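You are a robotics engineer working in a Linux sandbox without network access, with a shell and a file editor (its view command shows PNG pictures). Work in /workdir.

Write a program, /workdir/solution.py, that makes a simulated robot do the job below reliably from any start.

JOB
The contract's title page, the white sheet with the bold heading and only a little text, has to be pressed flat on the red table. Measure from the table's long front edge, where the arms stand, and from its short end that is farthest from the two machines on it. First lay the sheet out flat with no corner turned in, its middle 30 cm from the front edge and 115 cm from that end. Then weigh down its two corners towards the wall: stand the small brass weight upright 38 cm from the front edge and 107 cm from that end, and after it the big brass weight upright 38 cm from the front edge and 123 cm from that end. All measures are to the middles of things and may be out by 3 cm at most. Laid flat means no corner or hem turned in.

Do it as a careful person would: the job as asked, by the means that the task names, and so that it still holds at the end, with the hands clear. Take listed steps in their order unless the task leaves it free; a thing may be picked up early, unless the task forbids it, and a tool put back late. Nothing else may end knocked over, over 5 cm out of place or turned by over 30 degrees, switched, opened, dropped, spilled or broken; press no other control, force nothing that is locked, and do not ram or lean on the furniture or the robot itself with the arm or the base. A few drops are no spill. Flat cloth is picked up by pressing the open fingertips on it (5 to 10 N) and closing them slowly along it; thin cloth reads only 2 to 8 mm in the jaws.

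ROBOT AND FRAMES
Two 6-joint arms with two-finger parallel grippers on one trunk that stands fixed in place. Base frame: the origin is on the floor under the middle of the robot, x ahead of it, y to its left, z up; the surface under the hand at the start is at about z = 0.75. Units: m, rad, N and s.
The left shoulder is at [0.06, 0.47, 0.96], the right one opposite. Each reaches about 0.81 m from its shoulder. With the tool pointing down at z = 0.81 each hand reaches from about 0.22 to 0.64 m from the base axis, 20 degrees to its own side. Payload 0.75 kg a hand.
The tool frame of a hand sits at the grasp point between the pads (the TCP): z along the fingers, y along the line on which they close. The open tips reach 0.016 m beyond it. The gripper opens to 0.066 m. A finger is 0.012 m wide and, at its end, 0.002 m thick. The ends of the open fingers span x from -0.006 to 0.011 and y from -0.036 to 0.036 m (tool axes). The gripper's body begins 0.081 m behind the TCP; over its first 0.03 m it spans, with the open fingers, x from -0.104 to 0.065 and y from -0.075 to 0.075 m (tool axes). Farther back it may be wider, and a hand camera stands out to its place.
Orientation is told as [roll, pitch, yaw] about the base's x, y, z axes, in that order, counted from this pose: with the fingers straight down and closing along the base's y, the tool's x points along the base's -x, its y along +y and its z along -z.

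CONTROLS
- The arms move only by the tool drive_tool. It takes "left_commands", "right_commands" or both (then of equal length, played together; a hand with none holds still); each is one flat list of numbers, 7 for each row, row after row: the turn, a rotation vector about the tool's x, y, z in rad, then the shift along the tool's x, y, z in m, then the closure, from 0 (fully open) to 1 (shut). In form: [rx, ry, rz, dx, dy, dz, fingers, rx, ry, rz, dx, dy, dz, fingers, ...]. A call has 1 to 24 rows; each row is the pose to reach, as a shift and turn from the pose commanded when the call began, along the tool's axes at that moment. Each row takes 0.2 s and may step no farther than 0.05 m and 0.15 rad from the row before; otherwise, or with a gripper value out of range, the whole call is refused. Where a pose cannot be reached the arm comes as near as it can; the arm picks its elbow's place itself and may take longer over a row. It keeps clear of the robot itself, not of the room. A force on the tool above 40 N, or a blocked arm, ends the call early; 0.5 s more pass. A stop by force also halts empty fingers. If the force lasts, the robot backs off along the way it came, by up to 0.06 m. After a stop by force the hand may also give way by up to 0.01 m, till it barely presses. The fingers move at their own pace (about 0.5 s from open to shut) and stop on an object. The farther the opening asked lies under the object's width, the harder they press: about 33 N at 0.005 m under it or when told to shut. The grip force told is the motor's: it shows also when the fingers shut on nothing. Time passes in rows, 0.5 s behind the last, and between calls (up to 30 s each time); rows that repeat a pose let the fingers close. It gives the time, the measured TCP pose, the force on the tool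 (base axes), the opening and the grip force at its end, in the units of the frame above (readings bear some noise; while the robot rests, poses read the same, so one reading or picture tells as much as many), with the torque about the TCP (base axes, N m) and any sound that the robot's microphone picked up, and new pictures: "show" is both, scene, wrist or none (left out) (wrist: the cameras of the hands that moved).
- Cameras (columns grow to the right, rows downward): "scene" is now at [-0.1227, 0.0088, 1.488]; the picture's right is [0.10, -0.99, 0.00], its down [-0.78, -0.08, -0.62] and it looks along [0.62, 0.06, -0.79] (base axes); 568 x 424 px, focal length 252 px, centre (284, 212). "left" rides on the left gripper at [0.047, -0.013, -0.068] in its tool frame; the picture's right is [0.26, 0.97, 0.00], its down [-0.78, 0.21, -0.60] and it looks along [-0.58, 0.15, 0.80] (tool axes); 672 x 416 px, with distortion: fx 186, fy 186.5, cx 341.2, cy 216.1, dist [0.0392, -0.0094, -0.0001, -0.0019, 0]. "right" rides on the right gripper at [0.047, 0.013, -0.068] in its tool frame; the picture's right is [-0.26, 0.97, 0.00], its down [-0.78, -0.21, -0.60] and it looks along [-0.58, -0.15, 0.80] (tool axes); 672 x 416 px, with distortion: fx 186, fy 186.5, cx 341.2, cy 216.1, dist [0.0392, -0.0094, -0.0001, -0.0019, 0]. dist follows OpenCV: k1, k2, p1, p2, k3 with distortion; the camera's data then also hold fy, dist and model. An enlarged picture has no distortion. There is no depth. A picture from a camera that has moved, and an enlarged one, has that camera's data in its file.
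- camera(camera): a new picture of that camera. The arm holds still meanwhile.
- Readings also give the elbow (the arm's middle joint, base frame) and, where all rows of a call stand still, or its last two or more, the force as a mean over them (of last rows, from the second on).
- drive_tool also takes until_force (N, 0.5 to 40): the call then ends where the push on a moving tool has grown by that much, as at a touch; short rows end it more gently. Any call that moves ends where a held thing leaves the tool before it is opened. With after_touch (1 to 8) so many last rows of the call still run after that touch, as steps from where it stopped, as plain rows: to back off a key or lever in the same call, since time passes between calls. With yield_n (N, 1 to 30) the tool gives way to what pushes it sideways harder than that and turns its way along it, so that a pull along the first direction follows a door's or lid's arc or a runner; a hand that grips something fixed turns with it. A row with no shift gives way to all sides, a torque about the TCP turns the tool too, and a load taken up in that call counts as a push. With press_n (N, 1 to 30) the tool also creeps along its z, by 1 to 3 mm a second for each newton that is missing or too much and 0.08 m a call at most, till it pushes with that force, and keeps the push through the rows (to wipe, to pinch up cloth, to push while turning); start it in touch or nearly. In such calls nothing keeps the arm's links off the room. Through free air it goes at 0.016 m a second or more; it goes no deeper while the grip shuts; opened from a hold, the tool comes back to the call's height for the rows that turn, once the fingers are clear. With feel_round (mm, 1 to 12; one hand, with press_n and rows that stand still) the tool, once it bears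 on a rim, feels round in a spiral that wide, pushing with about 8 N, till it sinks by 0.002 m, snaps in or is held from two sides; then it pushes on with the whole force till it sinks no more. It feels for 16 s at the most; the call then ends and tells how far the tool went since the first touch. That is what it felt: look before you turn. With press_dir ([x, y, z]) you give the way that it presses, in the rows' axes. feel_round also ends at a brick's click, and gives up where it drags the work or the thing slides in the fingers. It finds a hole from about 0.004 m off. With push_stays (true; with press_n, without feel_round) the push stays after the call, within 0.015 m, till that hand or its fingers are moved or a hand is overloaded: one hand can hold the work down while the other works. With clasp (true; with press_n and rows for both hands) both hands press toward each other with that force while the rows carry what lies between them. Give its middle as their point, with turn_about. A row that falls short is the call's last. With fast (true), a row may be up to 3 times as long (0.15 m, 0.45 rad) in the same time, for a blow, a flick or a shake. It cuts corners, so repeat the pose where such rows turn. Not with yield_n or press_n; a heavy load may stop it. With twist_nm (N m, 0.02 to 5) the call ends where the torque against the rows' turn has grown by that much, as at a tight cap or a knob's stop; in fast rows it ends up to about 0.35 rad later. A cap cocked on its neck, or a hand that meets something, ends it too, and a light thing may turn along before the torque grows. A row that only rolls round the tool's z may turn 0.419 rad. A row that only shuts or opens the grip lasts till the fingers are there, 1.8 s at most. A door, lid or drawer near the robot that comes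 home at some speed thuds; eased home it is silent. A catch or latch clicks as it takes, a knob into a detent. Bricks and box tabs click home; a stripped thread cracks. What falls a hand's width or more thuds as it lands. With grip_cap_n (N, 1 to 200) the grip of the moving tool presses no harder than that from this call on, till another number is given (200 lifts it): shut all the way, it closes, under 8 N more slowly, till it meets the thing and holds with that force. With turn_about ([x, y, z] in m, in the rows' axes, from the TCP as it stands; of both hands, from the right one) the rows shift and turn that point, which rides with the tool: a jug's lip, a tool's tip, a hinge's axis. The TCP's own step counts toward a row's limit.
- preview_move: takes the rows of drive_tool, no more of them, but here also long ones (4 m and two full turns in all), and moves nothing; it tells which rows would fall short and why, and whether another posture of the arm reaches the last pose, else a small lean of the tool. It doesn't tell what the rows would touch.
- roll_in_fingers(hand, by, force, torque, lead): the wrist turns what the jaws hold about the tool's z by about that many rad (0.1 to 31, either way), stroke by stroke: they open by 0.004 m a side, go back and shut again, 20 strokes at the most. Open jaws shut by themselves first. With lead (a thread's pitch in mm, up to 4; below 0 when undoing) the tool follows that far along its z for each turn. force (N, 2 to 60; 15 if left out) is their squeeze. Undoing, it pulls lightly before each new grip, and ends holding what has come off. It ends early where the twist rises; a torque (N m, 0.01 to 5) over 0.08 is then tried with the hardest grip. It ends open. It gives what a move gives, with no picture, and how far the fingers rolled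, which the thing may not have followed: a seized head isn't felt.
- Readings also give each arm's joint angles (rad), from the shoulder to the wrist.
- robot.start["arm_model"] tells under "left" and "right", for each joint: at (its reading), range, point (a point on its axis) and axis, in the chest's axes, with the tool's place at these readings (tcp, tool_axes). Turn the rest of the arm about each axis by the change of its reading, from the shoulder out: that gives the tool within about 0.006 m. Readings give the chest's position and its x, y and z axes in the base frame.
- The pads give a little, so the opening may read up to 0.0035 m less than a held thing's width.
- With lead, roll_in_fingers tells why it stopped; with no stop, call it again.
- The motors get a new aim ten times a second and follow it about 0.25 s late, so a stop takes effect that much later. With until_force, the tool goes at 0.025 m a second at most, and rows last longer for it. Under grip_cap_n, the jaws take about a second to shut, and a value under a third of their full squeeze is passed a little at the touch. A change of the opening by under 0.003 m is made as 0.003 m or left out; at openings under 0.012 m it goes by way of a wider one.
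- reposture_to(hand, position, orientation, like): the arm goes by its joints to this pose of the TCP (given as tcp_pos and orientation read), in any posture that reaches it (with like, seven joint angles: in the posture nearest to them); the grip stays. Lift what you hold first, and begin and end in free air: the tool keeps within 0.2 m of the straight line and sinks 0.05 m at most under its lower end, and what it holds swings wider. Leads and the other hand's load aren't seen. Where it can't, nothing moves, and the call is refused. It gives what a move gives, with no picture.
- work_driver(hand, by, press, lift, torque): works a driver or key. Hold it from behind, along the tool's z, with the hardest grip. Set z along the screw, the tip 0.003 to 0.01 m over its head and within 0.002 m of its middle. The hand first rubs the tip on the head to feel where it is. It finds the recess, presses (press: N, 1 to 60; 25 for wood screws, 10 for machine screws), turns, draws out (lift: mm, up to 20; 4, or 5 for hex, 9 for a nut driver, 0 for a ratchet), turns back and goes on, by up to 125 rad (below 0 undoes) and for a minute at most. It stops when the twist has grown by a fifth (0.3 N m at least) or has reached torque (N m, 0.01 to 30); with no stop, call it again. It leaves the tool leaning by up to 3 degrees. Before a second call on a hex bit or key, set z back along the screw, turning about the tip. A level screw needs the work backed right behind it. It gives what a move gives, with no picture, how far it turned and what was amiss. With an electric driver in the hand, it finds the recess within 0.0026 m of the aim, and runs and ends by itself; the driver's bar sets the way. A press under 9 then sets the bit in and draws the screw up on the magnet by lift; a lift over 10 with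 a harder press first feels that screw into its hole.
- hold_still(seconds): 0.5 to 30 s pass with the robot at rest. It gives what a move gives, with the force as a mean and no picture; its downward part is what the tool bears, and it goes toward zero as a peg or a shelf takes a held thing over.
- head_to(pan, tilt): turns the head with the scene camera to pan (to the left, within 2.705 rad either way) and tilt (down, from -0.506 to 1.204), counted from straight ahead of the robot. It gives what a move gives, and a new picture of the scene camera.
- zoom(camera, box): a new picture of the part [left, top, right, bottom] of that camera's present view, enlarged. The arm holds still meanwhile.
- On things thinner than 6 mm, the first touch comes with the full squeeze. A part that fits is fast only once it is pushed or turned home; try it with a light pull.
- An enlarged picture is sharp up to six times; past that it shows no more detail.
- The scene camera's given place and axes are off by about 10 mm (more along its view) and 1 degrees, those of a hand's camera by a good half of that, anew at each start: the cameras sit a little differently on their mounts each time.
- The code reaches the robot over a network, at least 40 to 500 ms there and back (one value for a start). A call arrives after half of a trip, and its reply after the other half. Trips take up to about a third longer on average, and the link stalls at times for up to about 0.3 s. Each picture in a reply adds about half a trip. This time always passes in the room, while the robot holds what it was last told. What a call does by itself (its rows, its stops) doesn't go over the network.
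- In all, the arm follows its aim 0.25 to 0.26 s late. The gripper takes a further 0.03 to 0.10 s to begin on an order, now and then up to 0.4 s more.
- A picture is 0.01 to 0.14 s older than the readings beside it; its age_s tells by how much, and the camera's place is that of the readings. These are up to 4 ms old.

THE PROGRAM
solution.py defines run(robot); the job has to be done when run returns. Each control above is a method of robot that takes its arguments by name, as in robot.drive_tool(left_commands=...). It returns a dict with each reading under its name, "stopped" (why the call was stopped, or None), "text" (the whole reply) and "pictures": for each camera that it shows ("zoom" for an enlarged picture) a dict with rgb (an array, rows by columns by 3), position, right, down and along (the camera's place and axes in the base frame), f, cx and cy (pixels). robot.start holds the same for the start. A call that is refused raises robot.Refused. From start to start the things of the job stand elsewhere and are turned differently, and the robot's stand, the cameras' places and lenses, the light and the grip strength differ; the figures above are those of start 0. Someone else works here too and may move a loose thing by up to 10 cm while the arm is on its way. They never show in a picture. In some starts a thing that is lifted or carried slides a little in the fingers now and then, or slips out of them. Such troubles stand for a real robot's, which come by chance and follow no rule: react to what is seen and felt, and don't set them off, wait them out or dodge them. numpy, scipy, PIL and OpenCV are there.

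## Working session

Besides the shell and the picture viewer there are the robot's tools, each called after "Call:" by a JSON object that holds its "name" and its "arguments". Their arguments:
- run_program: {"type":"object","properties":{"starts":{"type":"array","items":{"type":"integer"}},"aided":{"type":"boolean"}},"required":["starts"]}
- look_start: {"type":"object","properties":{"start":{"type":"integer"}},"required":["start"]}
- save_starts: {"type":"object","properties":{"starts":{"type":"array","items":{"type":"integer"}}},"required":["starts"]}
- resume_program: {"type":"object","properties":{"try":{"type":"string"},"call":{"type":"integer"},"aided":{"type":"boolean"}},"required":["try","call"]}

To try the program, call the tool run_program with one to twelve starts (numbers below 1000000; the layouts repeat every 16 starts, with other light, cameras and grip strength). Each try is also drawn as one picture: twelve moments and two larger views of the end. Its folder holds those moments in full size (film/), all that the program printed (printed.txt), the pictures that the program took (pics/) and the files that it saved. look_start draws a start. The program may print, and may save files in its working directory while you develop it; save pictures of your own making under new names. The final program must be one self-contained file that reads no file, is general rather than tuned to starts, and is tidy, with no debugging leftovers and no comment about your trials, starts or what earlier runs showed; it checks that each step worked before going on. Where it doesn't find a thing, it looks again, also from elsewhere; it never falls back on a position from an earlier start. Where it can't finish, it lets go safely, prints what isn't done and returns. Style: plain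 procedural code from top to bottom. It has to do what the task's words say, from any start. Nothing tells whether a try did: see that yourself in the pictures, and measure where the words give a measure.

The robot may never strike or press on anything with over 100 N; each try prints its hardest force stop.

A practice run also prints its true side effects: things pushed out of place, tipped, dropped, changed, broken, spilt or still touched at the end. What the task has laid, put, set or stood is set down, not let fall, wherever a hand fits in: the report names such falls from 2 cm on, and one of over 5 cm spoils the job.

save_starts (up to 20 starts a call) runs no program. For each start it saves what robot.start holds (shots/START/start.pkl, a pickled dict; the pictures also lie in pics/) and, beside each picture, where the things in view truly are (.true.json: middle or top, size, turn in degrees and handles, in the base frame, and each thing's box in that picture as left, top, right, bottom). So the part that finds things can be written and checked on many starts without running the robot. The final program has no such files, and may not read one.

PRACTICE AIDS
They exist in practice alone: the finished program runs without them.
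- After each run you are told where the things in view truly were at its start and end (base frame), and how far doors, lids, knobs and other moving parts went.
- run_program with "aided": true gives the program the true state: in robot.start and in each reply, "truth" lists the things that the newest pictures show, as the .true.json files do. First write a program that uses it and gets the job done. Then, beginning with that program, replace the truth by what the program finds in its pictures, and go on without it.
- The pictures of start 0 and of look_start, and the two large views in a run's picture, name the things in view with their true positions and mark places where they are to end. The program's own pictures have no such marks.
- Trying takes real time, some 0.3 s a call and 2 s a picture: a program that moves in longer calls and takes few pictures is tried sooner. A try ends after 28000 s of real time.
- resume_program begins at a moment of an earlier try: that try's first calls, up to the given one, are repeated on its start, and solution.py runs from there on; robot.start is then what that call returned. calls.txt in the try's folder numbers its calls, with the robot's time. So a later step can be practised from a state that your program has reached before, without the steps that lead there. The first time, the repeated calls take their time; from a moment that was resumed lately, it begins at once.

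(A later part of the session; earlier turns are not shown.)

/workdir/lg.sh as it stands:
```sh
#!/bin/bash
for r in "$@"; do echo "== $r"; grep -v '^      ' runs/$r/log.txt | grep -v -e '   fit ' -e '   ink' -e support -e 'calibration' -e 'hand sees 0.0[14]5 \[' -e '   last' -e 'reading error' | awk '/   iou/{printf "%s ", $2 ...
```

Call:
{"name": "run_program", "arguments": {"starts": [33,35,37,38,39,40,41,42,43,44,45,46]}}

```text
start 33: the program ran to its end; ended at 386 s after 304 calls; force stops 0; side effects: none; picture: runs/019_start33/film.png
truly, at the start (base frame, m): title contract sheet middle [0.36, 0.34, 0.75], its own corners [[0.54, 0.317, 0.75], [0.442, 0.502, 0.75], [0.18, 0.363, 0.75], [0.278, 0.178, 0.75]], 100% lying open; hundred gram weight middle [0.243, 0.135, 0.767], turned 146.0 degrees; half kilo weight middle [0.229, -0.312, 0.779], turned -17.0 degrees; plain toilet roll middle [0.55, -0.04, 0.799], turned -150.0 degrees; plain toilet roll middle [0.54, -0.16, 0.799], turned 0.0 degrees; plain toilet roll middle [0.67, -0.045, 0.799], turned -80.0 degrees; plain toilet roll middle [0.66, -0.17, 0.799], turned 70.0 degrees; tissue strip middle [0.72, 0.465, 0.75], its own corners [[0.572, 0.411, 0.75], [0.872, 0.421, 0.75], [0.868, 0.519, 0.75], [0.568, 0.509, 0.75]], 100% lying open; wrapped toilet roll middle [0.8, 0.34, 0.799], turned -40.0 degrees; wrapped toilet roll middle [0.8, 0.22, 0.799], turned -65.0 degrees; middle contract sheet middle [0.456, 0.687, 0.751], its own corners [[0.42, 0.509, 0.751], [0.612, 0.594, 0.751], [0.492, 0.865, 0.75], [0.3, 0.78, 0.75]], 100% lying open; last contract sheet middle [0.462, 0.69, 0.75], its own corners [[0.455, 0.508, 0.75], [0.631, 0.623, 0.75], [0.469, 0.872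, 0.75], [0.293, 0.757, 0.75]], 100% lying open
truly, at the end (base frame, m): title contract sheet middle [0.491, 0.164, 0.75], its own corners [[0.638, 0.057, 0.75], [0.641, 0.267, 0.75], [0.344, 0.271, 0.75], [0.341, 0.061, 0.75]], 100% lying open; hundred gram weight middle [0.57, 0.247, 0.767], turned 141.0 degrees; half kilo weight middle [0.57, 0.088, 0.779], turned 48.0 degrees; roll wrapper crank middle [0.596, -0.575, 0.923], turned to 0.0 degrees (shut 0.0, open 360.0); middle contract sheet middle [0.456, 0.687, 0.751], its own corners [[0.42, 0.509, 0.751], [0.612, 0.594, 0.751], [0.492, 0.865, 0.75], [0.3, 0.78, 0.75]], 100% lying open; last contract sheet middle [0.462, 0.69, 0.75], its own corners [[0.455, 0.508, 0.75], [0.631, 0.623, 0.75], [0.469, 0.872, 0.75], [0.293, 0.757, 0.75]], 100% lying open; tissue strip middle [0.72, 0.465, 0.75], its own corners [[0.572, 0.411, 0.75], [0.872, 0.421, 0.75], [0.868, 0.519, 0.75], [0.568, 0.509, 0.75]], 100% lying open; wrapped toilet roll middle [0.8, 0.34, 0.799], turned -40.0 degrees; roll wrapper turntable middle [0.64, -0.39, 0.807], turned to 0.0 degrees (shut 0.0, open 360.0); banded twin pack middle [0.58, -0.725, 0.799], turned 0.0 degrees; rucksack middle [0.685, 0.956, 0.967], turned 4.0 degrees; wrapped toilet roll middle [0.8, 0.22, 0.799], turned -65.0 degrees
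truly, parts that move: roll wrapper turntable turns from 0 (shut) to 360 (open) degrees: 0 at the start, 0 to 0 on the way, 0 at the end; roll wrapper crank turns from 0 (shut) to 360 (open) degrees: 0 at the start, 0 to 0 on the way, 0 at the end
Done: the title page lies at its place under both weights.

start 35: the program ran to its end; ended at 357 s after 336 calls; force stops 0; side effects: none; picture: runs/019_start35/film.png
truly, at the start (base frame, m): title contract sheet middle [0.36, 0.34, 0.75], its own corners [[0.54, 0.317, 0.75], [0.442, 0.502, 0.75], [0.18, 0.363, 0.75], [0.278, 0.178, 0.75]], 100% lying open; hundred gram weight middle [0.286, 0.075, 0.767], turned 153.0 degrees; half kilo weight middle [0.31, -0.41, 0.779], turned -107.0 degrees; plain toilet roll middle [0.55, -0.04, 0.799], turned -150.0 degrees; plain toilet roll middle [0.54, -0.16, 0.799], turned 0.0 degrees; tissue strip middle [0.72, 0.465, 0.75], its own corners [[0.572, 0.411, 0.75], [0.872, 0.421, 0.75], [0.868, 0.519, 0.75], [0.568, 0.509, 0.75]], 100% lying open; plain toilet roll middle [0.67, -0.045, 0.799], turned -80.0 degrees; plain toilet roll middle [0.66, -0.17, 0.799], turned 70.0 degrees; wrapped toilet roll middle [0.8, 0.34, 0.799], turned -40.0 degrees; middle contract sheet middle [0.456, 0.687, 0.751], its own corners [[0.42, 0.509, 0.751], [0.612, 0.594, 0.751], [0.492, 0.865, 0.75], [0.3, 0.78, 0.75]], 100% lying open; last contract sheet middle [0.462, 0.69, 0.75], its own corners [[0.455, 0.508, 0.75], [0.631, 0.623, 0.75], [0.469, 0.872, 0.75], [0.293, 0.757, 0.75]], 100% lying open; wrapped toilet roll middle [0.8, 0.22, 0.799], turned -65.0 degrees
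truly, at the end (base frame, m): title contract sheet middle [0.492, 0.17, 0.75], its own corners [[0.64, 0.065, 0.75], [0.641, 0.275, 0.75], [0.344, 0.276, 0.75], [0.343, 0.066, 0.75]], 100% lying open; hundred gram weight middle [0.578, 0.249, 0.767], turned 144.0 degrees; half kilo weight middle [0.573, 0.086, 0.779], turned -44.0 degrees; roll wrapper crank middle [0.596, -0.575, 0.923], turned to 0.0 degrees (shut 0.0, open 360.0); middle contract sheet middle [0.456, 0.687, 0.751], its own corners [[0.42, 0.509, 0.751], [0.612, 0.594, 0.751], [0.492, 0.865, 0.75], [0.3, 0.78, 0.75]], 100% lying open; last contract sheet middle [0.462, 0.69, 0.75], its own corners [[0.455, 0.508, 0.75], [0.631, 0.623, 0.75], [0.469, 0.872, 0.75], [0.293, 0.757, 0.75]], 100% lying open; tissue strip middle [0.72, 0.465, 0.75], its own corners [[0.572, 0.411, 0.75], [0.872, 0.421, 0.75], [0.868, 0.519, 0.75], [0.568, 0.509, 0.75]], 100% lying open; wrapped toilet roll middle [0.8, 0.34, 0.799], turned -40.0 degrees; roll wrapper turntable middle [0.64, -0.39, 0.807], turned to 0.0 degrees (shut 0.0, open 360.0); banded twin pack middle [0.58, -0.725, 0.799], turned 0.0 degrees; rucksack middle [0.685, 0.956, 0.967], turned 4.0 degrees; wrapped toilet roll middle [0.8, 0.22, 0.799], turned -65.0 degrees
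truly, parts that move: roll wrapper turntable turns from 0 (shut) to 360 (open) degrees: 0 at the start, 0 to 0 on the way, 0 at the end; roll wrapper crank turns from 0 (shut) to 360 (open) degrees: 0 at the start, 0 to 0 on the way, 0 at the end
Done: the title page lies at its place under both weights.

start 37: the program ran to its end; ended at 369 s after 278 calls; force stops 0; side effects: none; picture: runs/019_start37/film.png
truly, at the start (base frame, m): title contract sheet middle [0.36, 0.39, 0.75], its own corners [[0.54, 0.367, 0.75], [0.442, 0.552, 0.75], [0.18, 0.413, 0.75], [0.278, 0.228, 0.75]], 100% lying open; hundred gram weight middle [0.279, 0.086, 0.767], turned 1.0 degrees; half kilo weight middle [0.297, -0.337, 0.779], turned 95.0 degrees; plain toilet roll middle [0.54, -0.11, 0.799], turned 0.0 degrees; plain toilet roll middle [0.55, 0.01, 0.799], turned -150.0 degrees; plain toilet roll middle [0.66, -0.12, 0.799], turned 70.0 degrees; plain toilet roll middle [0.67, 0.005, 0.799], turned -80.0 degrees
truly, at the end (base frame, m): title contract sheet middle [0.489, 0.215, 0.75], its own corners [[0.641, 0.115, 0.75], [0.634, 0.325, 0.75], [0.337, 0.315, 0.75], [0.344, 0.105, 0.75]], 100% lying open; hundred gram weight middle [0.577, 0.302, 0.767], turned 1.0 degrees; half kilo weight middle [0.576, 0.14, 0.779], turned 157.0 degrees; roll wrapper crank middle [0.596, -0.525, 0.923], turned to 0.0 degrees (shut 0.0, open 360.0); tissue strip middle [0.72, 0.515, 0.75], its own corners [[0.572, 0.461, 0.75], [0.872, 0.471, 0.75], [0.868, 0.569, 0.75], [0.568, 0.559, 0.75]], 100% lying open; middle contract sheet middle [0.456, 0.737, 0.751], its own corners [[0.42, 0.559, 0.751], [0.612, 0.644, 0.751], [0.492, 0.915,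 0.75], [0.3, 0.83, 0.75]], 100% lying open; last contract sheet middle [0.462, 0.74, 0.75], its own corners [[0.455, 0.558, 0.75], [0.631, 0.673, 0.75], [0.469, 0.922, 0.75], [0.293, 0.807, 0.75]], 100% lying open; wrapped toilet roll middle [0.8, 0.39, 0.799], turned -40.0 degrees; banded twin pack middle [0.58, -0.675, 0.799], turned 0.0 degrees; roll wrapper turntable middle [0.64, -0.34, 0.807], turned to 0.0 degrees (shut 0.0, open 360.0); wrapped toilet roll middle [0.8, 0.27, 0.799], turned -65.0 degrees; banded twin pack middle [0.58, -0.79, 0.799], turned 0.0 degrees
truly, parts that move: roll wrapper turntable turns from 0 (shut) to 360 (open) degrees: 0 at the start, 0 to 0 on the way, 0 at the end; roll wrapper crank turns from 0 (shut) to 360 (open) degrees: 0 at the start, 0 to 0 on the way, 0 at the end
Done: the title page lies at its place under both weights.

start 38: the program ran to its end; ended at 394 s after 371 calls; force stops 0; side effects: none; picture: runs/019_start38/film.png
truly, at the start (base frame, m): title contract sheet middle [0.36, 0.34, 0.75], its own corners [[0.54, 0.317, 0.75], [0.442, 0.502, 0.75], [0.18, 0.363, 0.75], [0.278, 0.178, 0.75]], 100% lying open; hundred gram weight middle [0.254, 0.139, 0.767], turned -78.0 degrees; half kilo weight middle [0.273, -0.357, 0.779], turned 130.0 degrees; plain toilet roll middle [0.55, -0.04, 0.799], turned -150.0 degrees; plain toilet roll middle [0.54, -0.16, 0.799], turned 0.0 degrees; plain toilet roll middle [0.67, -0.045, 0.799], turned -80.0 degrees; plain toilet roll middle [0.66, -0.17, 0.799], turned 70.0 degrees; tissue strip middle [0.72, 0.465, 0.75], its own corners [[0.572, 0.411, 0.75], [0.872, 0.421, 0.75], [0.868, 0.519, 0.75], [0.568, 0.509, 0.75]],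 100% lying open; wrapped toilet roll middle [0.8, 0.34, 0.799], turned -40.0 degrees; wrapped toilet roll middle [0.8, 0.22, 0.799], turned -65.0 degrees
truly, at the end (base frame, m): title contract sheet middle [0.489, 0.166, 0.75], its own corners [[0.644, 0.07, 0.75], [0.631, 0.28, 0.75], [0.334, 0.261, 0.75], [0.347, 0.052, 0.75]], 100% lying open; hundred gram weight middle [0.579, 0.251, 0.767], turned -89.0 degrees; half kilo weight middle [0.573, 0.088, 0.779], turned -169.0 degrees; roll wrapper crank middle [0.596, -0.575, 0.923], turned to 0.0 degrees (shut 0.0, open 360.0); middle contract sheet middle [0.456, 0.687, 0.751], its own corners [[0.42, 0.509, 0.751], [0.612, 0.594, 0.751], [0.492, 0.865, 0.75], [0.3, 0.78, 0.75]], 100% lying open; last contract sheet middle [0.462, 0.69, 0.75], its own corners [[0.455, 0.508, 0.75], [0.631, 0.623, 0.75], [0.469, 0.872, 0.75], [0.293, 0.757, 0.75]], 100% lying open; tissue strip middle [0.72, 0.465, 0.75], its own corners [[0.572, 0.411, 0.75], [0.872, 0.421, 0.75], [0.868, 0.519, 0.75], [0.568, 0.509, 0.75]], 100% lying open; wrapped toilet roll middle [0.8, 0.34, 0.799], turned -40.0 degrees; roll wrapper turntable middle [0.64, -0.39, 0.807], turned to 0.0 degrees (shut 0.0, open 360.0); banded twin pack middle [0.58, -0.725, 0.799], turned 0.0 degrees; rucksack middle [0.685, 0.956, 0.967], turned 4.0 degrees; wrapped toilet roll middle [0.8, 0.22, 0.799], turned -65.0 degrees; plain toilet roll middle [0.54, -0.16, 0.799], turned 0.0 degrees
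truly, parts that move: roll wrapper turntable turns from 0 (shut) to 360 (open) degrees: 0 at the start, 0 to 0 on the way, 0 at the end; roll wrapper crank turns from 0 (shut) to 360 (open) degrees: 0 at the start, 0 to 0 on the way, 0 at the end
Done: the title page lies at its place under both weights.

start 39: the program ran to its end; ended at 380 s after 292 calls; force stops 0; side effects: none; picture: runs/019_start39/film.png
truly, at the start (base frame, m): title contract sheet middle [0.36, 0.34, 0.75], its own corners [[0.54, 0.317, 0.75], [0.442, 0.502, 0.75], [0.18, 0.363, 0.75], [0.278, 0.178, 0.75]], 100% lying open; hundred gram weight middle [0.278, 0.08, 0.767], turned 173.0 degrees; half kilo weight middle [0.288, -0.253, 0.779], turned -75.0 degrees; plain toilet roll middle [0.55, -0.04, 0.799], turned -150.0 degrees; plain toilet roll middle [0.54, -0.16, 0.799], turned 0.0 degrees; plain toilet roll middle [0.67, -0.045, 0.799], turned -80.0 degrees; plain toilet roll middle [0.66, -0.17, 0.799], turned 70.0 degrees; tissue strip middle [0.72, 0.465, 0.75], its own corners [[0.572, 0.411, 0.75], [0.872, 0.421, 0.75], [0.868, 0.519, 0.75], [0.568, 0.509, 0.75]], 100% lying open; middle contract sheet middle [0.456, 0.687, 0.751], its own corners [[0.42, 0.509, 0.751], [0.612, 0.594, 0.751], [0.492, 0.865, 0.75], [0.3, 0.78, 0.75]], 100% lying open; last contract sheet middle [0.462, 0.69, 0.75], its own corners [[0.455, 0.508, 0.75], [0.631, 0.623, 0.75], [0.469, 0.872, 0.75], [0.293, 0.757, 0.75]], 100% lying open; wrapped toilet roll middle [0.8, 0.34, 0.799], turned -40.0 degrees
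truly, at the end (base frame, m): title contract sheet middle [0.488, 0.16, 0.75], its own corners [[0.639, 0.058, 0.75], [0.635, 0.268, 0.75], [0.338, 0.262, 0.75], [0.342, 0.052, 0.75]], 100% lying open; hundred gram weight middle [0.569, 0.244, 0.767], turned 167.0 degrees; half kilo weight middle [0.569, 0.086, 0.779], turned -17.0 degrees; roll wrapper crank middle [0.596, -0.575, 0.923], turned to 0.0 degrees (shut 0.0, open 360.0); middle contract sheet middle [0.456, 0.687, 0.751], its own corners [[0.42, 0.509, 0.751], [0.612, 0.594, 0.751], [0.492, 0.865, 0.75], [0.3, 0.78, 0.75]], 100% lying open; last contract sheet middle [0.462, 0.69, 0.75], its own corners [[0.455, 0.508, 0.75], [0.631, 0.623, 0.75], [0.469, 0.872, 0.75], [0.293, 0.757, 0.75]], 100% lying open; tissue strip middle [0.72, 0.465, 0.75], its own corners [[0.572, 0.411, 0.75], [0.872, 0.421, 0.75], [0.868, 0.519, 0.75], [0.568, 0.509, 0.75]], 100% lying open; wrapped toilet roll middle [0.8, 0.34, 0.799], turned -40.0 degrees; roll wrapper turntable middle [0.64, -0.39, 0.807], turned to 0.0 degrees (shut 0.0, open 360.0); banded twin pack middle [0.58, -0.725, 0.799], turned 0.0 degrees; rucksack middle [0.685, 0.956, 0.967], turned 4.0 degrees; wrapped toilet roll middle [0.8, 0.22, 0.799], turned -65.0 degrees
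truly, parts that move: roll wrapper turntable turns from 0 (shut) to 360 (open) degrees: 0 at the start, 0 to 0 on the way, 0 at the end; roll wrapper crank turns from 0 (shut) to 360 (open) degrees: 0 at the start, 0 to 0 on the way, 0 at the end
Done: the title page lies at its place under both weights.

start 40: the program ran to its end; ended at 559 s after 390 calls; force stops 0; side effects: none; picture: runs/019_start40/film.png
truly, at the start (base frame, m): title contract sheet middle [0.36, 0.29, 0.75], its own corners [[0.54, 0.267, 0.75], [0.442, 0.452, 0.75], [0.18, 0.313, 0.75], [0.278, 0.128, 0.75]], 100% lying open; hundred gram weight middle [0.227, 0.043, 0.767], turned 44.0 degrees; half kilo weight middle [0.248, -0.294, 0.779], turned -10.0 degrees; plain toilet roll middle [0.55, -0.09, 0.799], turned -150.0 degrees; plain toilet roll middle [0.54, -0.21, 0.799], turned 0.0 degrees
truly, at the end (base frame, m): title contract sheet middle [0.49, 0.111, 0.75], its own corners [[0.639, 0.006, 0.75], [0.639, 0.216, 0.75], [0.342, 0.216, 0.75], [0.342, 0.006, 0.75]], 100% lying open; hundred gram weight middle [0.575, 0.194, 0.767], turned 34.0 degrees; half kilo weight middle [0.567, 0.035, 0.779], turned 48.0 degrees; last contract sheet middle [0.462, 0.64, 0.75], its own corners [[0.455, 0.458, 0.75], [0.631, 0.573, 0.75], [0.469, 0.822, 0.75], [0.293, 0.707, 0.75]], 100% lying open; middle contract sheet middle [0.456, 0.637, 0.751], its own corners [[0.42, 0.459, 0.751], [0.612, 0.544, 0.751], [0.492, 0.815, 0.75], [0.3, 0.73, 0.75]], 100% lying open; roll wrapper crank middle [0.596, -0.625, 0.923], turned to 0.0 degrees (shut 0.0, open 360.0); tissue strip middle [0.72, 0.415, 0.75], its own corners [[0.572, 0.361, 0.75], [0.872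, 0.371, 0.75], [0.868, 0.469, 0.75], [0.568, 0.459, 0.75]], 100% lying open; roll wrapper turntable middle [0.64, -0.44, 0.807], turned to 0.0 degrees (shut 0.0, open 360.0); rucksack middle [0.685, 0.906, 0.967], turned 4.0 degrees; wrapped toilet roll middle [0.8, 0.29, 0.799], turned -40.0 degrees; plain toilet roll middle [0.54, -0.21, 0.799], turned 0.0 degrees; banded twin pack middle [0.58, -0.775, 0.799], turned 0.0 degrees
truly, parts that move: roll wrapper turntable turns from 0 (shut) to 360 (open) degrees: 0 at the start, 0 to 0 on the way, 0 at the end; roll wrapper crank turns from 0 (shut) to 360 (open) degrees: 0 at the start, 0 to 0 on the way, 0 at the end
Done: the title page lies at its place under both weights.

start 41: the program ran to its end; ended at 261 s after 258 calls; force stops 0; side effects: none; picture: runs/019_start41/film.png
truly, at the start (base frame, m): title contract sheet middle [0.36, 0.34, 0.75], its own corners [[0.54, 0.317, 0.75], [0.442, 0.502, 0.75], [0.18, 0.363, 0.75], [0.278, 0.178, 0.75]], 100% lying open; hundred gram weight middle [0.268, 0.084, 0.767], turned -123.0 degrees; half kilo weight middle [0.272, -0.243, 0.779], turned 57.0 degrees; plain toilet roll middle [0.55, -0.04, 0.799], turned -150.0 degrees; plain toilet roll middle [0.54, -0.16, 0.799], turned 0.0 degrees; tissue strip middle [0.72, 0.465, 0.75], its own corners [[0.572, 0.411, 0.75], [0.872, 0.421, 0.75], [0.868, 0.519, 0.75], [0.568, 0.509, 0.75]], 100% lying open; plain toilet roll middle [0.67, -0.045, 0.799], turned -80.0 degrees; plain toilet roll middle [0.66, -0.17, 0.799], turned 70.0 degrees; wrapped toilet roll middle [0.8, 0.34, 0.799], turned -40.0 degrees; middle contract sheet middle [0.456, 0.687, 0.751], its own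 corners [[0.42, 0.509, 0.751], [0.612, 0.594, 0.751], [0.492, 0.865, 0.75], [0.3, 0.78, 0.75]], 100% lying open; last contract sheet middle [0.462, 0.69, 0.75], its own corners [[0.455, 0.508, 0.75], [0.631, 0.623, 0.75], [0.469, 0.872, 0.75], [0.293, 0.757, 0.75]], 100% lying open; wrapped toilet roll middle [0.8, 0.22, 0.799], turned -65.0 degrees
truly, at the end (base frame, m): title contract sheet middle [0.487, 0.163, 0.75], its own corners [[0.637, 0.061, 0.75], [0.634, 0.271, 0.75], [0.337, 0.266, 0.75], [0.34, 0.056, 0.75]], 100% lying open; hundred gram weight middle [0.574, 0.249, 0.767], turned -133.0 degrees; half kilo weight middle [0.574, 0.087, 0.779], turned 115.0 degrees; roll wrapper crank middle [0.596, -0.575, 0.923], turned to 0.0 degrees (shut 0.0, open 360.0); middle contract sheet middle [0.456, 0.687, 0.751], its own corners [[0.42, 0.509, 0.751], [0.612, 0.594, 0.751], [0.492, 0.865, 0.75], [0.3, 0.78, 0.75]], 100% lying open; last contract sheet middle [0.462, 0.69, 0.75], its own corners [[0.455, 0.508, 0.75], [0.631, 0.623, 0.75], [0.469, 0.872, 0.75], [0.293, 0.757, 0.75]], 100% lying open; tissue strip middle [0.72, 0.465, 0.75], its own corners [[0.572, 0.411, 0.75], [0.872, 0.421, 0.75], [0.868, 0.519, 0.75], [0.568, 0.509, 0.75]], 100% lying open; wrapped toilet roll middle [0.8, 0.34, 0.799], turned -40.0 degrees; roll wrapper turntable middle [0.64, -0.39, 0.807], turned to 0.0 degrees (shut 0.0, open 360.0); banded twin pack middle [0.58, -0.725, 0.799], turned 0.0 degrees; rucksack middle [0.685, 0.956, 0.967], turned 4.0 degrees; wrapped toilet roll middle [0.8, 0.22, 0.799], turned -65.0 degrees
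truly, parts that move: roll wrapper turntable turns from 0 (shut) to 360 (open) degrees: 0 at the start, 0 to 0 on the way, 0 at the end; roll wrapper crank turns from 0 (shut) to 360 (open) degrees: 0 at the start, 0 to 0 on the way, 0 at the end
Done: the title page lies at its place under both weights.

start 42: the program ran to its end; ended at 346 s after 262 calls; force stops 0; side effects: none; picture: runs/019_start42/film.png
truly, at the start (base frame, m): title contract sheet middle [0.36, 0.34, 0.75], its own corners [[0.54, 0.317, 0.75], [0.442, 0.502, 0.75], [0.18, 0.363, 0.75], [0.278, 0.178, 0.75]], 100% lying open; hundred gram weight middle [0.279, 0.041, 0.767], turned -156.0 degrees; half kilo weight middle [0.263, -0.161, 0.779], turned -120.0 degrees; plain toilet roll middle [0.55, -0.04, 0.799], turned -150.0 degrees; plain toilet roll middle [0.54, -0.16, 0.799], turned 0.0 degrees
truly, at the end (base frame, m): title contract sheet middle [0.493, 0.165, 0.75], its own corners [[0.642, 0.06, 0.75], [0.642, 0.27, 0.75], [0.345, 0.27, 0.75], [0.345, 0.06, 0.75]], 100% lying open; hundred gram weight middle [0.569, 0.242, 0.767], turned -161.0 degrees; half kilo weight middle [0.57, 0.085, 0.779], turned -62.0 degrees; roll wrapper crank middle [0.596, -0.575, 0.923], turned to 0.0 degrees (shut 0.0, open 360.0); middle contract sheet middle [0.456, 0.687, 0.751], its own corners [[0.42, 0.509, 0.751], [0.612, 0.594, 0.751], [0.492, 0.865, 0.75], [0.3, 0.78, 0.75]], 100% lying open; last contract sheet middle [0.462, 0.69, 0.75], its own corners [[0.455, 0.508, 0.75], [0.631, 0.623, 0.75], [0.469, 0.872, 0.75], [0.293, 0.757, 0.75]], 100% lying open; tissue strip middle [0.72, 0.465, 0.75], its own corners [[0.572, 0.411, 0.75], [0.872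, 0.421, 0.75], [0.868, 0.519, 0.75], [0.568, 0.509, 0.75]], 100% lying open; wrapped toilet roll middle [0.8, 0.34, 0.799], turned -40.0 degrees; roll wrapper turntable middle [0.64, -0.39, 0.807], turned to 0.0 degrees (shut 0.0, open 360.0); banded twin pack middle [0.58, -0.725, 0.799], turned 0.0 degrees; rucksack middle [0.685, 0.956, 0.967], turned 4.0 degrees; wrapped toilet roll middle [0.8, 0.22, 0.799], turned -65.0 degrees
truly, parts that move: roll wrapper turntable turns from 0 (shut) to 360 (open) degrees: 0 at the start, 0 to 0 on the way, 0 at the end; roll wrapper crank turns from 0 (shut) to 360 (open) degrees: 0 at the start, 0 to 0 on the way, 0 at the end
Done: the title page lies at its place under both weights.

start 43: the program ran to its end; ended at 354 s after 325 calls; force stops 0; side effects: none; picture: runs/019_start43/film.png
truly, at the start (base frame, m): title contract sheet middle [0.36, 0.34, 0.75], its own corners [[0.54, 0.317, 0.75], [0.442, 0.502, 0.75], [0.18, 0.363, 0.75], [0.278, 0.178, 0.75]], 100% lying open; hundred gram weight middle [0.233, 0.102, 0.767], turned -134.0 degrees; half kilo weight middle [0.26, -0.195, 0.779], turned -150.0 degrees; plain toilet roll middle [0.55, -0.04, 0.799], turned -150.0 degrees; plain toilet roll middle [0.54, -0.16, 0.799], turned 0.0 degrees; plain toilet roll middle [0.67, -0.045, 0.799], turned -80.0 degrees; plain toilet roll middle [0.66, -0.17, 0.799], turned 70.0 degrees; tissue strip middle [0.72, 0.465, 0.75], its own corners [[0.572, 0.411, 0.75], [0.872, 0.421, 0.75], [0.868, 0.519, 0.75], [0.568, 0.509, 0.75]], 100% lying open; middle contract sheet middle [0.456, 0.687, 0.751], its own corners [[0.42, 0.509, 0.751], [0.612, 0.594, 0.751], [0.492, 0.865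, 0.75], [0.3, 0.78, 0.75]], 100% lying open; last contract sheet middle [0.462, 0.69, 0.75], its own corners [[0.455, 0.508, 0.75], [0.631, 0.623, 0.75], [0.469, 0.872, 0.75], [0.293, 0.757, 0.75]], 100% lying open; wrapped toilet roll middle [0.8, 0.34, 0.799], turned -40.0 degrees; wrapped toilet roll middle [0.8, 0.22, 0.799], turned -65.0 degrees
truly, at the end (base frame, m): title contract sheet middle [0.494, 0.172, 0.75], its own corners [[0.645, 0.072, 0.75], [0.639, 0.282, 0.75], [0.342, 0.273, 0.75], [0.349, 0.063, 0.75]], 100% lying open; hundred gram weight middle [0.576, 0.248, 0.767], turned -147.0 degrees; half kilo weight middle [0.572, 0.088, 0.779], turned -92.0 degrees; roll wrapper crank middle [0.596, -0.575, 0.923], turned to 0.0 degrees (shut 0.0, open 360.0); middle contract sheet middle [0.456, 0.687, 0.751], its own corners [[0.42, 0.509, 0.751], [0.612, 0.594, 0.751], [0.492, 0.865, 0.75], [0.3, 0.78, 0.75]], 100% lying open; last contract sheet middle [0.462, 0.69, 0.75], its own corners [[0.455, 0.508, 0.75], [0.631, 0.623, 0.75], [0.469, 0.872, 0.75], [0.293, 0.757, 0.75]], 100% lying open; tissue strip middle [0.72, 0.465, 0.75], its own corners [[0.572, 0.411, 0.75], [0.872, 0.421, 0.75], [0.868, 0.519, 0.75], [0.568, 0.509, 0.75]], 100% lying open; wrapped toilet roll middle [0.8, 0.34, 0.799], turned -40.0 degrees; roll wrapper turntable middle [0.64, -0.39, 0.807], turned to 0.0 degrees (shut 0.0, open 360.0); banded twin pack middle [0.58, -0.725, 0.799], turned 0.0 degrees; rucksack middle [0.685, 0.956, 0.967], turned 4.0 degrees
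truly, parts that move: roll wrapper turntable turns from 0 (shut) to 360 (open) degrees: 0 at the start, 0 to 0 on the way, 0 at the end; roll wrapper crank turns from 0 (shut) to 360 (open) degrees: 0 at the start, 0 to 0 on the way, 0 at the end
Done: the title page lies at its place under both weights.

start 44: the program ran to its end; ended at 413 s after 289 calls; force stops 0; side effects: none; picture: runs/019_start44/film.png
truly, at the start (base frame, m): title contract sheet middle [0.36, 0.39, 0.75], its own corners [[0.54, 0.367, 0.75], [0.442, 0.552, 0.75], [0.18, 0.413, 0.75], [0.278, 0.228, 0.75]], 100% lying open; hundred gram weight middle [0.239, 0.112, 0.767], turned -71.0 degrees; half kilo weight middle [0.231, -0.326, 0.779], turned -146.0 degrees; plain toilet roll middle [0.54, -0.11, 0.799], turned 0.0 degrees; plain toilet roll middle [0.55, 0.01, 0.799], turned -150.0 degrees; plain toilet roll middle [0.66, -0.12, 0.799], turned 70.0 degrees; plain toilet roll middle [0.67, 0.005, 0.799], turned -80.0 degrees; roll wrapper turntable middle [0.64, -0.34, 0.807], turned to 0.0 degrees (shut 0.0, open 360.0)
truly, at the end (base frame, m): title contract sheet middle [0.49, 0.212, 0.75], its own corners [[0.64, 0.11, 0.75], [0.636, 0.32, 0.75], [0.339, 0.314, 0.75], [0.343, 0.104, 0.75]], 100% lying open; hundred gram weight middle [0.574, 0.293, 0.767], turned -71.0 degrees; half kilo weight middle [0.573, 0.135, 0.779], turned -77.0 degrees; roll wrapper crank middle [0.596, -0.525, 0.923], turned to 0.0 degrees (shut 0.0, open 360.0); tissue strip middle [0.72, 0.515, 0.75], its own corners [[0.572, 0.461, 0.75], [0.872, 0.471, 0.75], [0.868, 0.569, 0.75], [0.568, 0.559, 0.75]], 100% lying open; middle contract sheet middle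 [0.456, 0.737, 0.751], its own corners [[0.42, 0.559, 0.751], [0.612, 0.644, 0.751], [0.492, 0.915, 0.75], [0.3, 0.83, 0.75]], 100% lying open; last contract sheet middle [0.462, 0.74, 0.75], its own corners [[0.455, 0.558, 0.75], [0.631, 0.673, 0.75], [0.469, 0.922, 0.75], [0.293, 0.807, 0.75]], 100% lying open; wrapped toilet roll middle [0.8, 0.39, 0.799], turned -40.0 degrees; banded twin pack middle [0.58, -0.675, 0.799], turned 0.0 degrees; roll wrapper turntable middle [0.64, -0.34, 0.807], turned to 0.0 degrees (shut 0.0, open 360.0); wrapped toilet roll middle [0.8, 0.27, 0.799], turned -65.0 degrees; banded twin pack middle [0.58, -0.79, 0.799], turned 0.0 degrees
truly, parts that move: roll wrapper turntable turns from 0 (shut) to 360 (open) degrees: 0 at the start, 0 to 0 on the way, 0 at the end; roll wrapper crank turns from 0 (shut) to 360 (open) degrees: 0 at the start, 0 to 0 on the way, 0 at the end
Done: the title page lies at its place under both weights.

start 45: the program ran to its end; ended at 553 s after 472 calls; force stops 4, the hardest at 40 N; side effects: none; picture: runs/019_start45/film.png
truly, at the start (base frame, m): title contract sheet middle [0.41, 0.34, 0.75], its own corners [[0.59, 0.317, 0.75], [0.492, 0.502, 0.75], [0.23, 0.363, 0.75], [0.328, 0.178, 0.75]], 100% lying open; hundred gram weight middle [0.354, 0.056, 0.767], turned -16.0 degrees; half kilo weight middle [0.338, -0.16, 0.779], turned -40.0 degrees; plain toilet roll middle [0.6, -0.04, 0.799], turned -150.0 degrees; plain toilet roll middle [0.59, -0.16, 0.799], turned 0.0 degrees; plain toilet roll middle [0.72, -0.045, 0.799], turned -80.0 degrees; plain toilet roll middle [0.71, -0.17, 0.799], turned 70.0 degrees
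truly, at the end (base frame, m): title contract sheet middle [0.543, 0.169, 0.75], its own corners [[0.693, 0.066, 0.75], [0.69, 0.276, 0.75], [0.394, 0.272, 0.75], [0.396, 0.062, 0.75]], 100% lying open; hundred gram weight middle [0.618, 0.245, 0.767], turned 25.0 degrees; half kilo weight middle [0.611, 0.09, 0.779], turned -18.0 degrees; middle contract sheet middle [0.506, 0.687, 0.751], its own corners [[0.47, 0.509, 0.751], [0.662, 0.594, 0.751], [0.542, 0.865, 0.75], [0.35, 0.78, 0.75]], 100% lying open; last contract sheet middle [0.512, 0.69, 0.75], its own corners [[0.505, 0.508, 0.75], [0.681, 0.623, 0.75], [0.519, 0.872, 0.75], [0.343, 0.757, 0.75]], 100% lying open; roll wrapper crank middle [0.646, -0.575, 0.923], turned to 0.0 degrees (shut 0.0, open 360.0); tissue strip middle [0.77, 0.465, 0.75], its own corners [[0.622, 0.411, 0.75], [0.922, 0.421, 0.75], [0.918, 0.519, 0.75], [0.618, 0.509, 0.75]], 100% lying open; wrapped toilet roll middle [0.85, 0.34, 0.799], turned -40.0 degrees; roll wrapper turntable middle [0.69, -0.39, 0.807], turned to 0.0 degrees (shut 0.0, open 360.0); banded twin pack middle [0.63, -0.725, 0.799], turned 0.0 degrees
truly, parts that move: roll wrapper turntable turns from 0 (shut) to 360 (open) degrees: 0 at the start, 0 to 0 on the way, 0 at the end; roll wrapper crank turns from 0 (shut) to 360 (open) degrees: 0 at the start, 0 to 0 on the way, 0 at the end
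Done: the title page lies at its place under both weights.

start 46: the program ran to its end; ended at 492 s after 374 calls; force stops 0; side effects: none; picture: runs/019_start46/film.png
truly, at the start (base frame, m): title contract sheet middle [0.36, 0.29, 0.75], its own corners [[0.54, 0.267, 0.75], [0.442, 0.452, 0.75], [0.18, 0.313, 0.75], [0.278, 0.128, 0.75]], 100% lying open; hundred gram weight middle [0.274, -0.033, 0.767], turned -129.0 degrees; half kilo weight middle [0.249, -0.332, 0.779], turned -72.0 degrees; plain toilet roll middle [0.55, -0.09, 0.799], turned -150.0 degrees; plain toilet roll middle [0.54, -0.21, 0.799], turned 0.0 degrees; plain toilet roll middle [0.67, -0.095, 0.799], turned -80.0 degrees; plain toilet roll middle [0.66, -0.22, 0.799], turned 70.0 degrees
truly, at the end (base frame, m): title contract sheet middle [0.493, 0.122, 0.75], its own corners [[0.641, 0.015, 0.75], [0.643, 0.225, 0.75], [0.346, 0.228, 0.75], [0.344, 0.018, 0.75]], 100% lying open; hundred gram weight middle [0.574, 0.198, 0.767], turned -94.0 degrees; half kilo weight middle [0.572, 0.038, 0.779], turned -16.0 degrees; last contract sheet middle [0.462, 0.64, 0.75], its own corners [[0.455, 0.458, 0.75], [0.631, 0.573, 0.75], [0.469, 0.822, 0.75], [0.293, 0.707, 0.75]], 100% lying open; middle contract sheet middle [0.456, 0.637, 0.751], its own corners [[0.42, 0.459, 0.751], [0.612, 0.544, 0.751], [0.492, 0.815, 0.75], [0.3, 0.73, 0.75]], 100% lying open; roll wrapper crank middle [0.596, -0.625, 0.923], turned to 0.0 degrees (shut 0.0, open 360.0); tissue strip middle [0.72, 0.415, 0.75], its own corners [[0.572, 0.361, 0.75], [0.872, 0.371, 0.75], [0.868, 0.469, 0.75], [0.568, 0.459, 0.75]], 100% lying open; roll wrapper turntable middle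 [0.64, -0.44, 0.807], turned to 0.0 degrees (shut 0.0, open 360.0); rucksack middle [0.685, 0.906, 0.967], turned 4.0 degrees; wrapped toilet roll middle [0.8, 0.29, 0.799], turned -40.0 degrees; plain toilet roll middle [0.54, -0.21, 0.799], turned 0.0 degrees; banded twin pack middle [0.58, -0.775, 0.799], turned 0.0 degrees
truly, parts that move: roll wrapper turntable turns from 0 (shut) to 360 (open) degrees: 0 at the start, 0 to 0 on the way, 0 at the end; roll wrapper crank turns from 0 (shut) to 360 (open) degrees: 0 at the start, 0 to 0 on the way, 0 at the end
Done: the title page lies at its place under both weights.
```

```bash
cd /workdir && cp main.py old/main_v3.py && for r in runs/019_*; do echo "$r strokes=$(grep -c 'stroke spot' $r/log.txt) moves=$(grep -c '^move' $r/log.txt) none=$(grep -c 'hand sees.*None' $r/log.txt) bang=$(grep -c '!!' $r/log.txt) lowiou=$(awk '/   iou/{if($2<0.75)printf "%s ",$2}' $r/log.txt) uh_none=$(grep -c 'under hand.*None' $r/log.txt)"; done; grep -h '!!' runs/019_*/log.txt | cut -c1-150 | sort | uniq -c
```

```text
runs/019_start33 strokes=2 moves=4 none=0 bang=1 lowiou=0.74 0.73 0.73 0.74  uh_none=0
runs/019_start35 strokes=6 moves=3 none=0 bang=0 lowiou= uh_none=1
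runs/019_start37 strokes=2 moves=3 none=0 bang=0 lowiou= uh_none=0
runs/019_start38 strokes=4 moves=6 none=1 bang=0 lowiou=0.59 0.66  uh_none=0
runs/019_start39 strokes=4 moves=3 none=0 bang=0 lowiou= uh_none=0
runs/019_start40 strokes=4 moves=6 none=0 bang=1 lowiou=0.55 0.57 0.74 0.74 0.74 0.73 0.74 0.73 0.73  uh_none=0
runs/019_start41 strokes=2 moves=3 none=0 bang=0 lowiou= uh_none=0
runs/019_start42 strokes=2 moves=3 none=0 bang=0 lowiou= uh_none=0
runs/019_start43 strokes=4 moves=4 none=0 bang=0 lowiou=0.41  uh_none=0
runs/019_start44 strokes=3 moves=3 none=0 bang=0 lowiou=0.67 0.69 0.69 0.69 0.69 0.69 0.7  uh_none=0
runs/019_start45 strokes=3 moves=9 none=1 bang=5 lowiou=0.72 0.72 0.72 0.72 0.71  uh_none=0
runs/019_start46 strokes=7 moves=4 none=1 bang=0 lowiou= uh_none=2
      1    !! stopped in row 3 (left hand): the force on the tool passed its limit at 40 N (the readings are from after the stop); the commanded pose is now t
      2    !! stopped in row 4 (left hand): the force on the tool passed its limit at 40 N (the readings are from after the stop); the commanded pose is now t
      1    !! stopped in row 4 (left hand): the held thing left the tool; the commanded pose is now the measured one []
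      1    !! stopped in row 5 (left hand): the force on the tool passed its limit at 40 N (the readings are from after the stop); the commanded pose is now t
      2    !! stopped in row 5 (left hand): the held thing left the tool; the commanded pose is now the measured one []
```

```bash
cd /workdir && ./lg.sh 019_start45 | grep -v 'under hand' | cut -c1-170; grep -B3 -A2 '!!' runs/019_start45/log.txt | grep -v '   fit' | cut -c1-150
```

```text
== 019_start45
table [ 2.393e-01  1.319e+00 -2.000e-04]
look 45.7 sheet [-0.129  0.171  0.488] small [-0.264 -0.193] big [-0.281 -0.249]
   gaps [0.023 0.204]
   stroke spot [ 0.059 -0.051] target [ 0.529  0.209 -0.   ] heading 0.25 lean 0.36
look 84.3 sheet [-0.01   0.036 -0.001] small [-0.264 -0.193] big [-0.281 -0.249]
   gaps [0.023 0.204]
   stroke spot [ 0.021 -0.075] target [ 0.539  0.169 -0.   ] heading -0.31 lean 0.43
look 110.3 sheet [-0.004 -0.004  0.049] small [-0.265 -0.193] big [-0.281 -0.249]
   gaps [0.024 0.19 ]
   stroke spot [-0.038  0.068] target [ 0.539  0.169 -0.   ] heading -0.14 lean 0.0
look 132.8 sheet [0.004 0.    0.012] small [-0.264 -0.192] big [-0.281 -0.249]
move small left [0.355  0.0565] [[0.4991, 0.249], [0.6191, 0.2489]] lean 0.2806896551724138
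   hand sees 0.045 None
look 145.0 sheet [0.004 0.    0.012] small [-0.27 -0.14] big [-0.281 -0.249]
move small left [0.3489 0.1088] [[0.4991, 0.249], [0.6191, 0.2489]] lean 0.2806896551724138
   hand sees 0.0 [-0.0005 -0.0001]
0.93 0.91 0.86 0.85 0.83 0.83 0.81 0.8 0.81 0.8 0.82 0.78 0.8 
look 204.8 sheet [0.004 0.    0.012] small [-0.002 -0.005] big [-0.281 -0.249]
move big left [ 0.3386 -0.16  ] [[0.4991, 0.089], [0.6191, 0.0889]] lean 0.74
   hand sees 0.0 [-0.003   0.0006]
   !! stopped in row 4 (left hand): the force on the tool passed its limit at 40 N (the readings are from after the stop); the commanded pose is now the measured one []
look 254.8 sheet [0.004 0.    0.012] small [-0.002 -0.005] big [-0.28  -0.254]
move big left [ 0.3387 -0.1655] [[0.4991, 0.089], [0.6191, 0.0889]] lean 0.74
   hand sees 0.0 [-0.0003  0.0008]
   !! stopped in row 5 (left hand): the force on the tool passed its limit at 40 N (the readings are from after the stop); the commanded pose is now the measured one []
look 298.7 sheet [0.004 0.    0.012] small [-0.002 -0.005] big [-0.278 -0.258]
move big left [ 0.3408 -0.1686] [[0.4991, 0.089], [0.6191, 0.0889]] lean 0.74
   hand sees 0.0 [0.0002 0.0007]
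   !! stopped in row 3 (left hand): the force on the tool passed its limit at 40 N (the readings are from after the stop); the commanded pose is now the measured one []
look 345.6 sheet [0.004 0.    0.012] small [-0.002 -0.005] big [-0.276 -0.262]
move big left [ 0.3431 -0.1727] [[0.4991, 0.089], [0.6191, 0.0889]] lean 0.74
   hand sees 0.0 [-0.     -0.0009]
   !! stopped in row 4 (left hand): the force on the tool passed its limit at 40 N (the readings are from after the stop); the commanded pose is now the measured one []
look 396.6 sheet [0.004 0.    0.012] small [-0.002 -0.005] big [-0.275 -0.271]
move big right [ 0.3442 -0.1822] [[0.4091, -0.001]] lean 0.20413793103448274
   hand sees 0.0 [-0.0018 -0.0003]
0.99 0.99 0.98 0.99 0.99 0.99 0.99 0.98 
look 446.0 sheet [0.004 0.    0.012] small [-0.002 -0.005] big [-0.209 -0.085]
move big left [0.4104 0.0036] [[0.4991, 0.089], [0.6191, 0.0889]] lean 0.74
   hand sees 0.0 [-0.0036  0.0005]
   !! stopped in row 5 (left hand): the held thing left the tool; the commanded pose is now the measured one []
look 492.4 sheet [0.004 0.    0.012] small [-0.002 -0.005] big [-0.207 -0.093]
move big left [ 0.4126 -0.004 ] [[0.4991, 0.089], [0.6191, 0.0889]] lean 0.74
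   hand sees 0.0 [-0.0015  0.0008]
0.99 0.99 0.99 0.98 0.98 0.79 0.72 0.72 0.72 0.72 0.71 
look 551.1 sheet [ 0.004 -0.     0.012] small [-0.002 -0.005] big [-0.01   0.001]
Done: the title page lies at its place under both weights.
      left 234.3 [ 0.002 -0.006  0.026] [0.3265, -0.1677, 0.7739] [-0.01, 0.738, 2.288] [9.3, -27.1, -17.6] 0.0394 
      left 235.9 [ 0.002 -0.006  0.025] [0.3265, -0.17, 0.7787] [-0.01, 0.736, 2.283] [4.3, -18.1, -22.0] 0.0394 
      left 237.3 [ 0.002 -0.005  0.02 ] [0.3272, -0.1708, 0.781] [-0.003, 0.744, 2.295] [2.4, -8.3, -1.9] 0.0394 
   !! stopped in row 4 (left hand): the force on the tool passed its limit at 40 N (the readings are from after the stop); the commanded pose is now t
      left 241.7 [0. 0. 0.] [0.3284, -0.1726, 0.7731] [-0.007, 0.758, 2.288] [-7.1, 23.5, 9.7] 0.0394 5
      left 242.5 [0.    0.    0.003] [0.3285, -0.1726, 0.7731] [-0.007, 0.758, 2.288] [-1.1, -0.3, 3.8] 0.0394 
--
      left 277.4 [0. 0. 0.] [0.3285, -0.1728, 0.7734] [0.002, 0.752, 2.281] [-5.7, 18.1, 6.8] 0.0394 
      left 279.2 [ 0.002 -0.006  0.026] [0.3289, -0.1728, 0.7735] [0.002, 0.752, 2.279] [5.0, -20.0, -8.6] 0.0394 
      left 280.9 [ 0.002 -0.006  0.026] [0.3288, -0.172, 0.7736] [0.002, 0.75, 2.28] [-1.1, 5.2, -0.2] 0.0394 
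   !! stopped in row 5 (left hand): the force on the tool passed its limit at 40 N (the readings are from after the stop); the commanded pose is now t
      left 285.4 [0. 0. 0.] [0.3304, -0.1757, 0.7735] [0.003, 0.766, 2.281] [-6.2, 20.5, 11.4] 0.0394 5
      left 286.2 [0.    0.    0.003] [0.3305, -0.1759, 0.7735] [0.002, 0.77, 2.281] [2.4, -13.8, 4.6] 0.0394 
--
      left 325.4 [ 0.002 -0.006  0.026] [0.3315, -0.1756, 0.7748] [0.006, 0.745, 2.291] [4.1, -13.1, -17.3] 0.0394 
      left 327.0 [ 0.002 -0.006  0.025] [0.3329, -0.1789, 0.7821] [0.009, 0.756, 2.295] [4.8, -11.7, -22.3] 0.0394 
      left 328.1 [ 0.001 -0.004  0.018] [0.3326, -0.1789, 0.7817] [0.014, 0.756, 2.3] [2.6, -9.8, -2.9] 0.0394 
   !! stopped in row 3 (left hand): the force on the tool passed its limit at 40 N (the readings are from after the stop); the commanded pose is now t
      left 332.5 [0. 0. 0.] [0.3332, -0.1797, 0.7743] [0.009, 0.766, 2.293] [-6.9, 19.8, 7.0] 0.0394 5
      left 333.3 [0.    0.    0.003] [0.3333, -0.1798, 0.7743] [0.009, 0.766, 2.293] [-2.4, 5.0, 2.4] 0.0394 
--
      left 376.0 [ 0.002 -0.006  0.026] [0.3326, -0.1822, 0.7768] [0.003, 0.751, 2.288] [6.6, -19.8, -16.6] 0.0394 
      left 377.6 [ 0.002 -0.006  0.025] [0.3326, -0.185, 0.783] [0.003, 0.758, 2.286] [7.8, -22.5, -22.5] 0.0394 
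      left 379.1 [ 0.001 -0.004  0.019] [0.3335, -0.1877, 0.7889] [0.014, 0.768, 2.298] [3.6, -8.9, -1.8] 0.0394 
   !! stopped in row 4 (left hand): the force on the tool passed its limit at 40 N (the readings are from after the stop); the commanded pose is now t
      left 383.5 [0. 0. 0.] [0.3347, -0.1897, 0.7762] [0.01, 0.78, 2.292] [-2.4, 2.8, 5.1] 0.0394 5
      left 384.3 [0.    0.    0.003] [0.3347, -0.1897, 0.7762] [0.009, 0.78, 2.29] [-2.3, 6.7, 3.9] 0.0394 
--
      left 470.6 [0. 0. 0.] [0.3987, -0.0054, 0.7755] [0.018, 0.763, 2.527] [0.1, -0.4, 5.9] 0.0389 
      left 472.5 [ 0.004 -0.007  0.026] [0.3976, -0.0044, 0.7754] [0.019, 0.761, 2.531] [7.8, -13.6, -12.5] 0.0389 
      left 475.0 [ 0.004 -0.007  0.026] [0.4017, -0.0115, 0.8059] [0.059, 0.811, 2.562] [2.5, -5.4, 0.7] 0.0165 
   !! stopped in row 5 (left hand): the held thing left the tool; the commanded pose is now the measured one []
      left 479.4 [0. 0. 0.] [0.4037, -0.0144, 0.8055] [0.066, 0.829, 2.564] [-5.4, 10.5, 12.5] 0.0165 5
      left 480.2 [0.    0.    0.003] [0.4038, -0.0144, 0.8055] [0.066, 0.831, 2.564] [-2.7, 5.4, 6.7] 0.0165 
```

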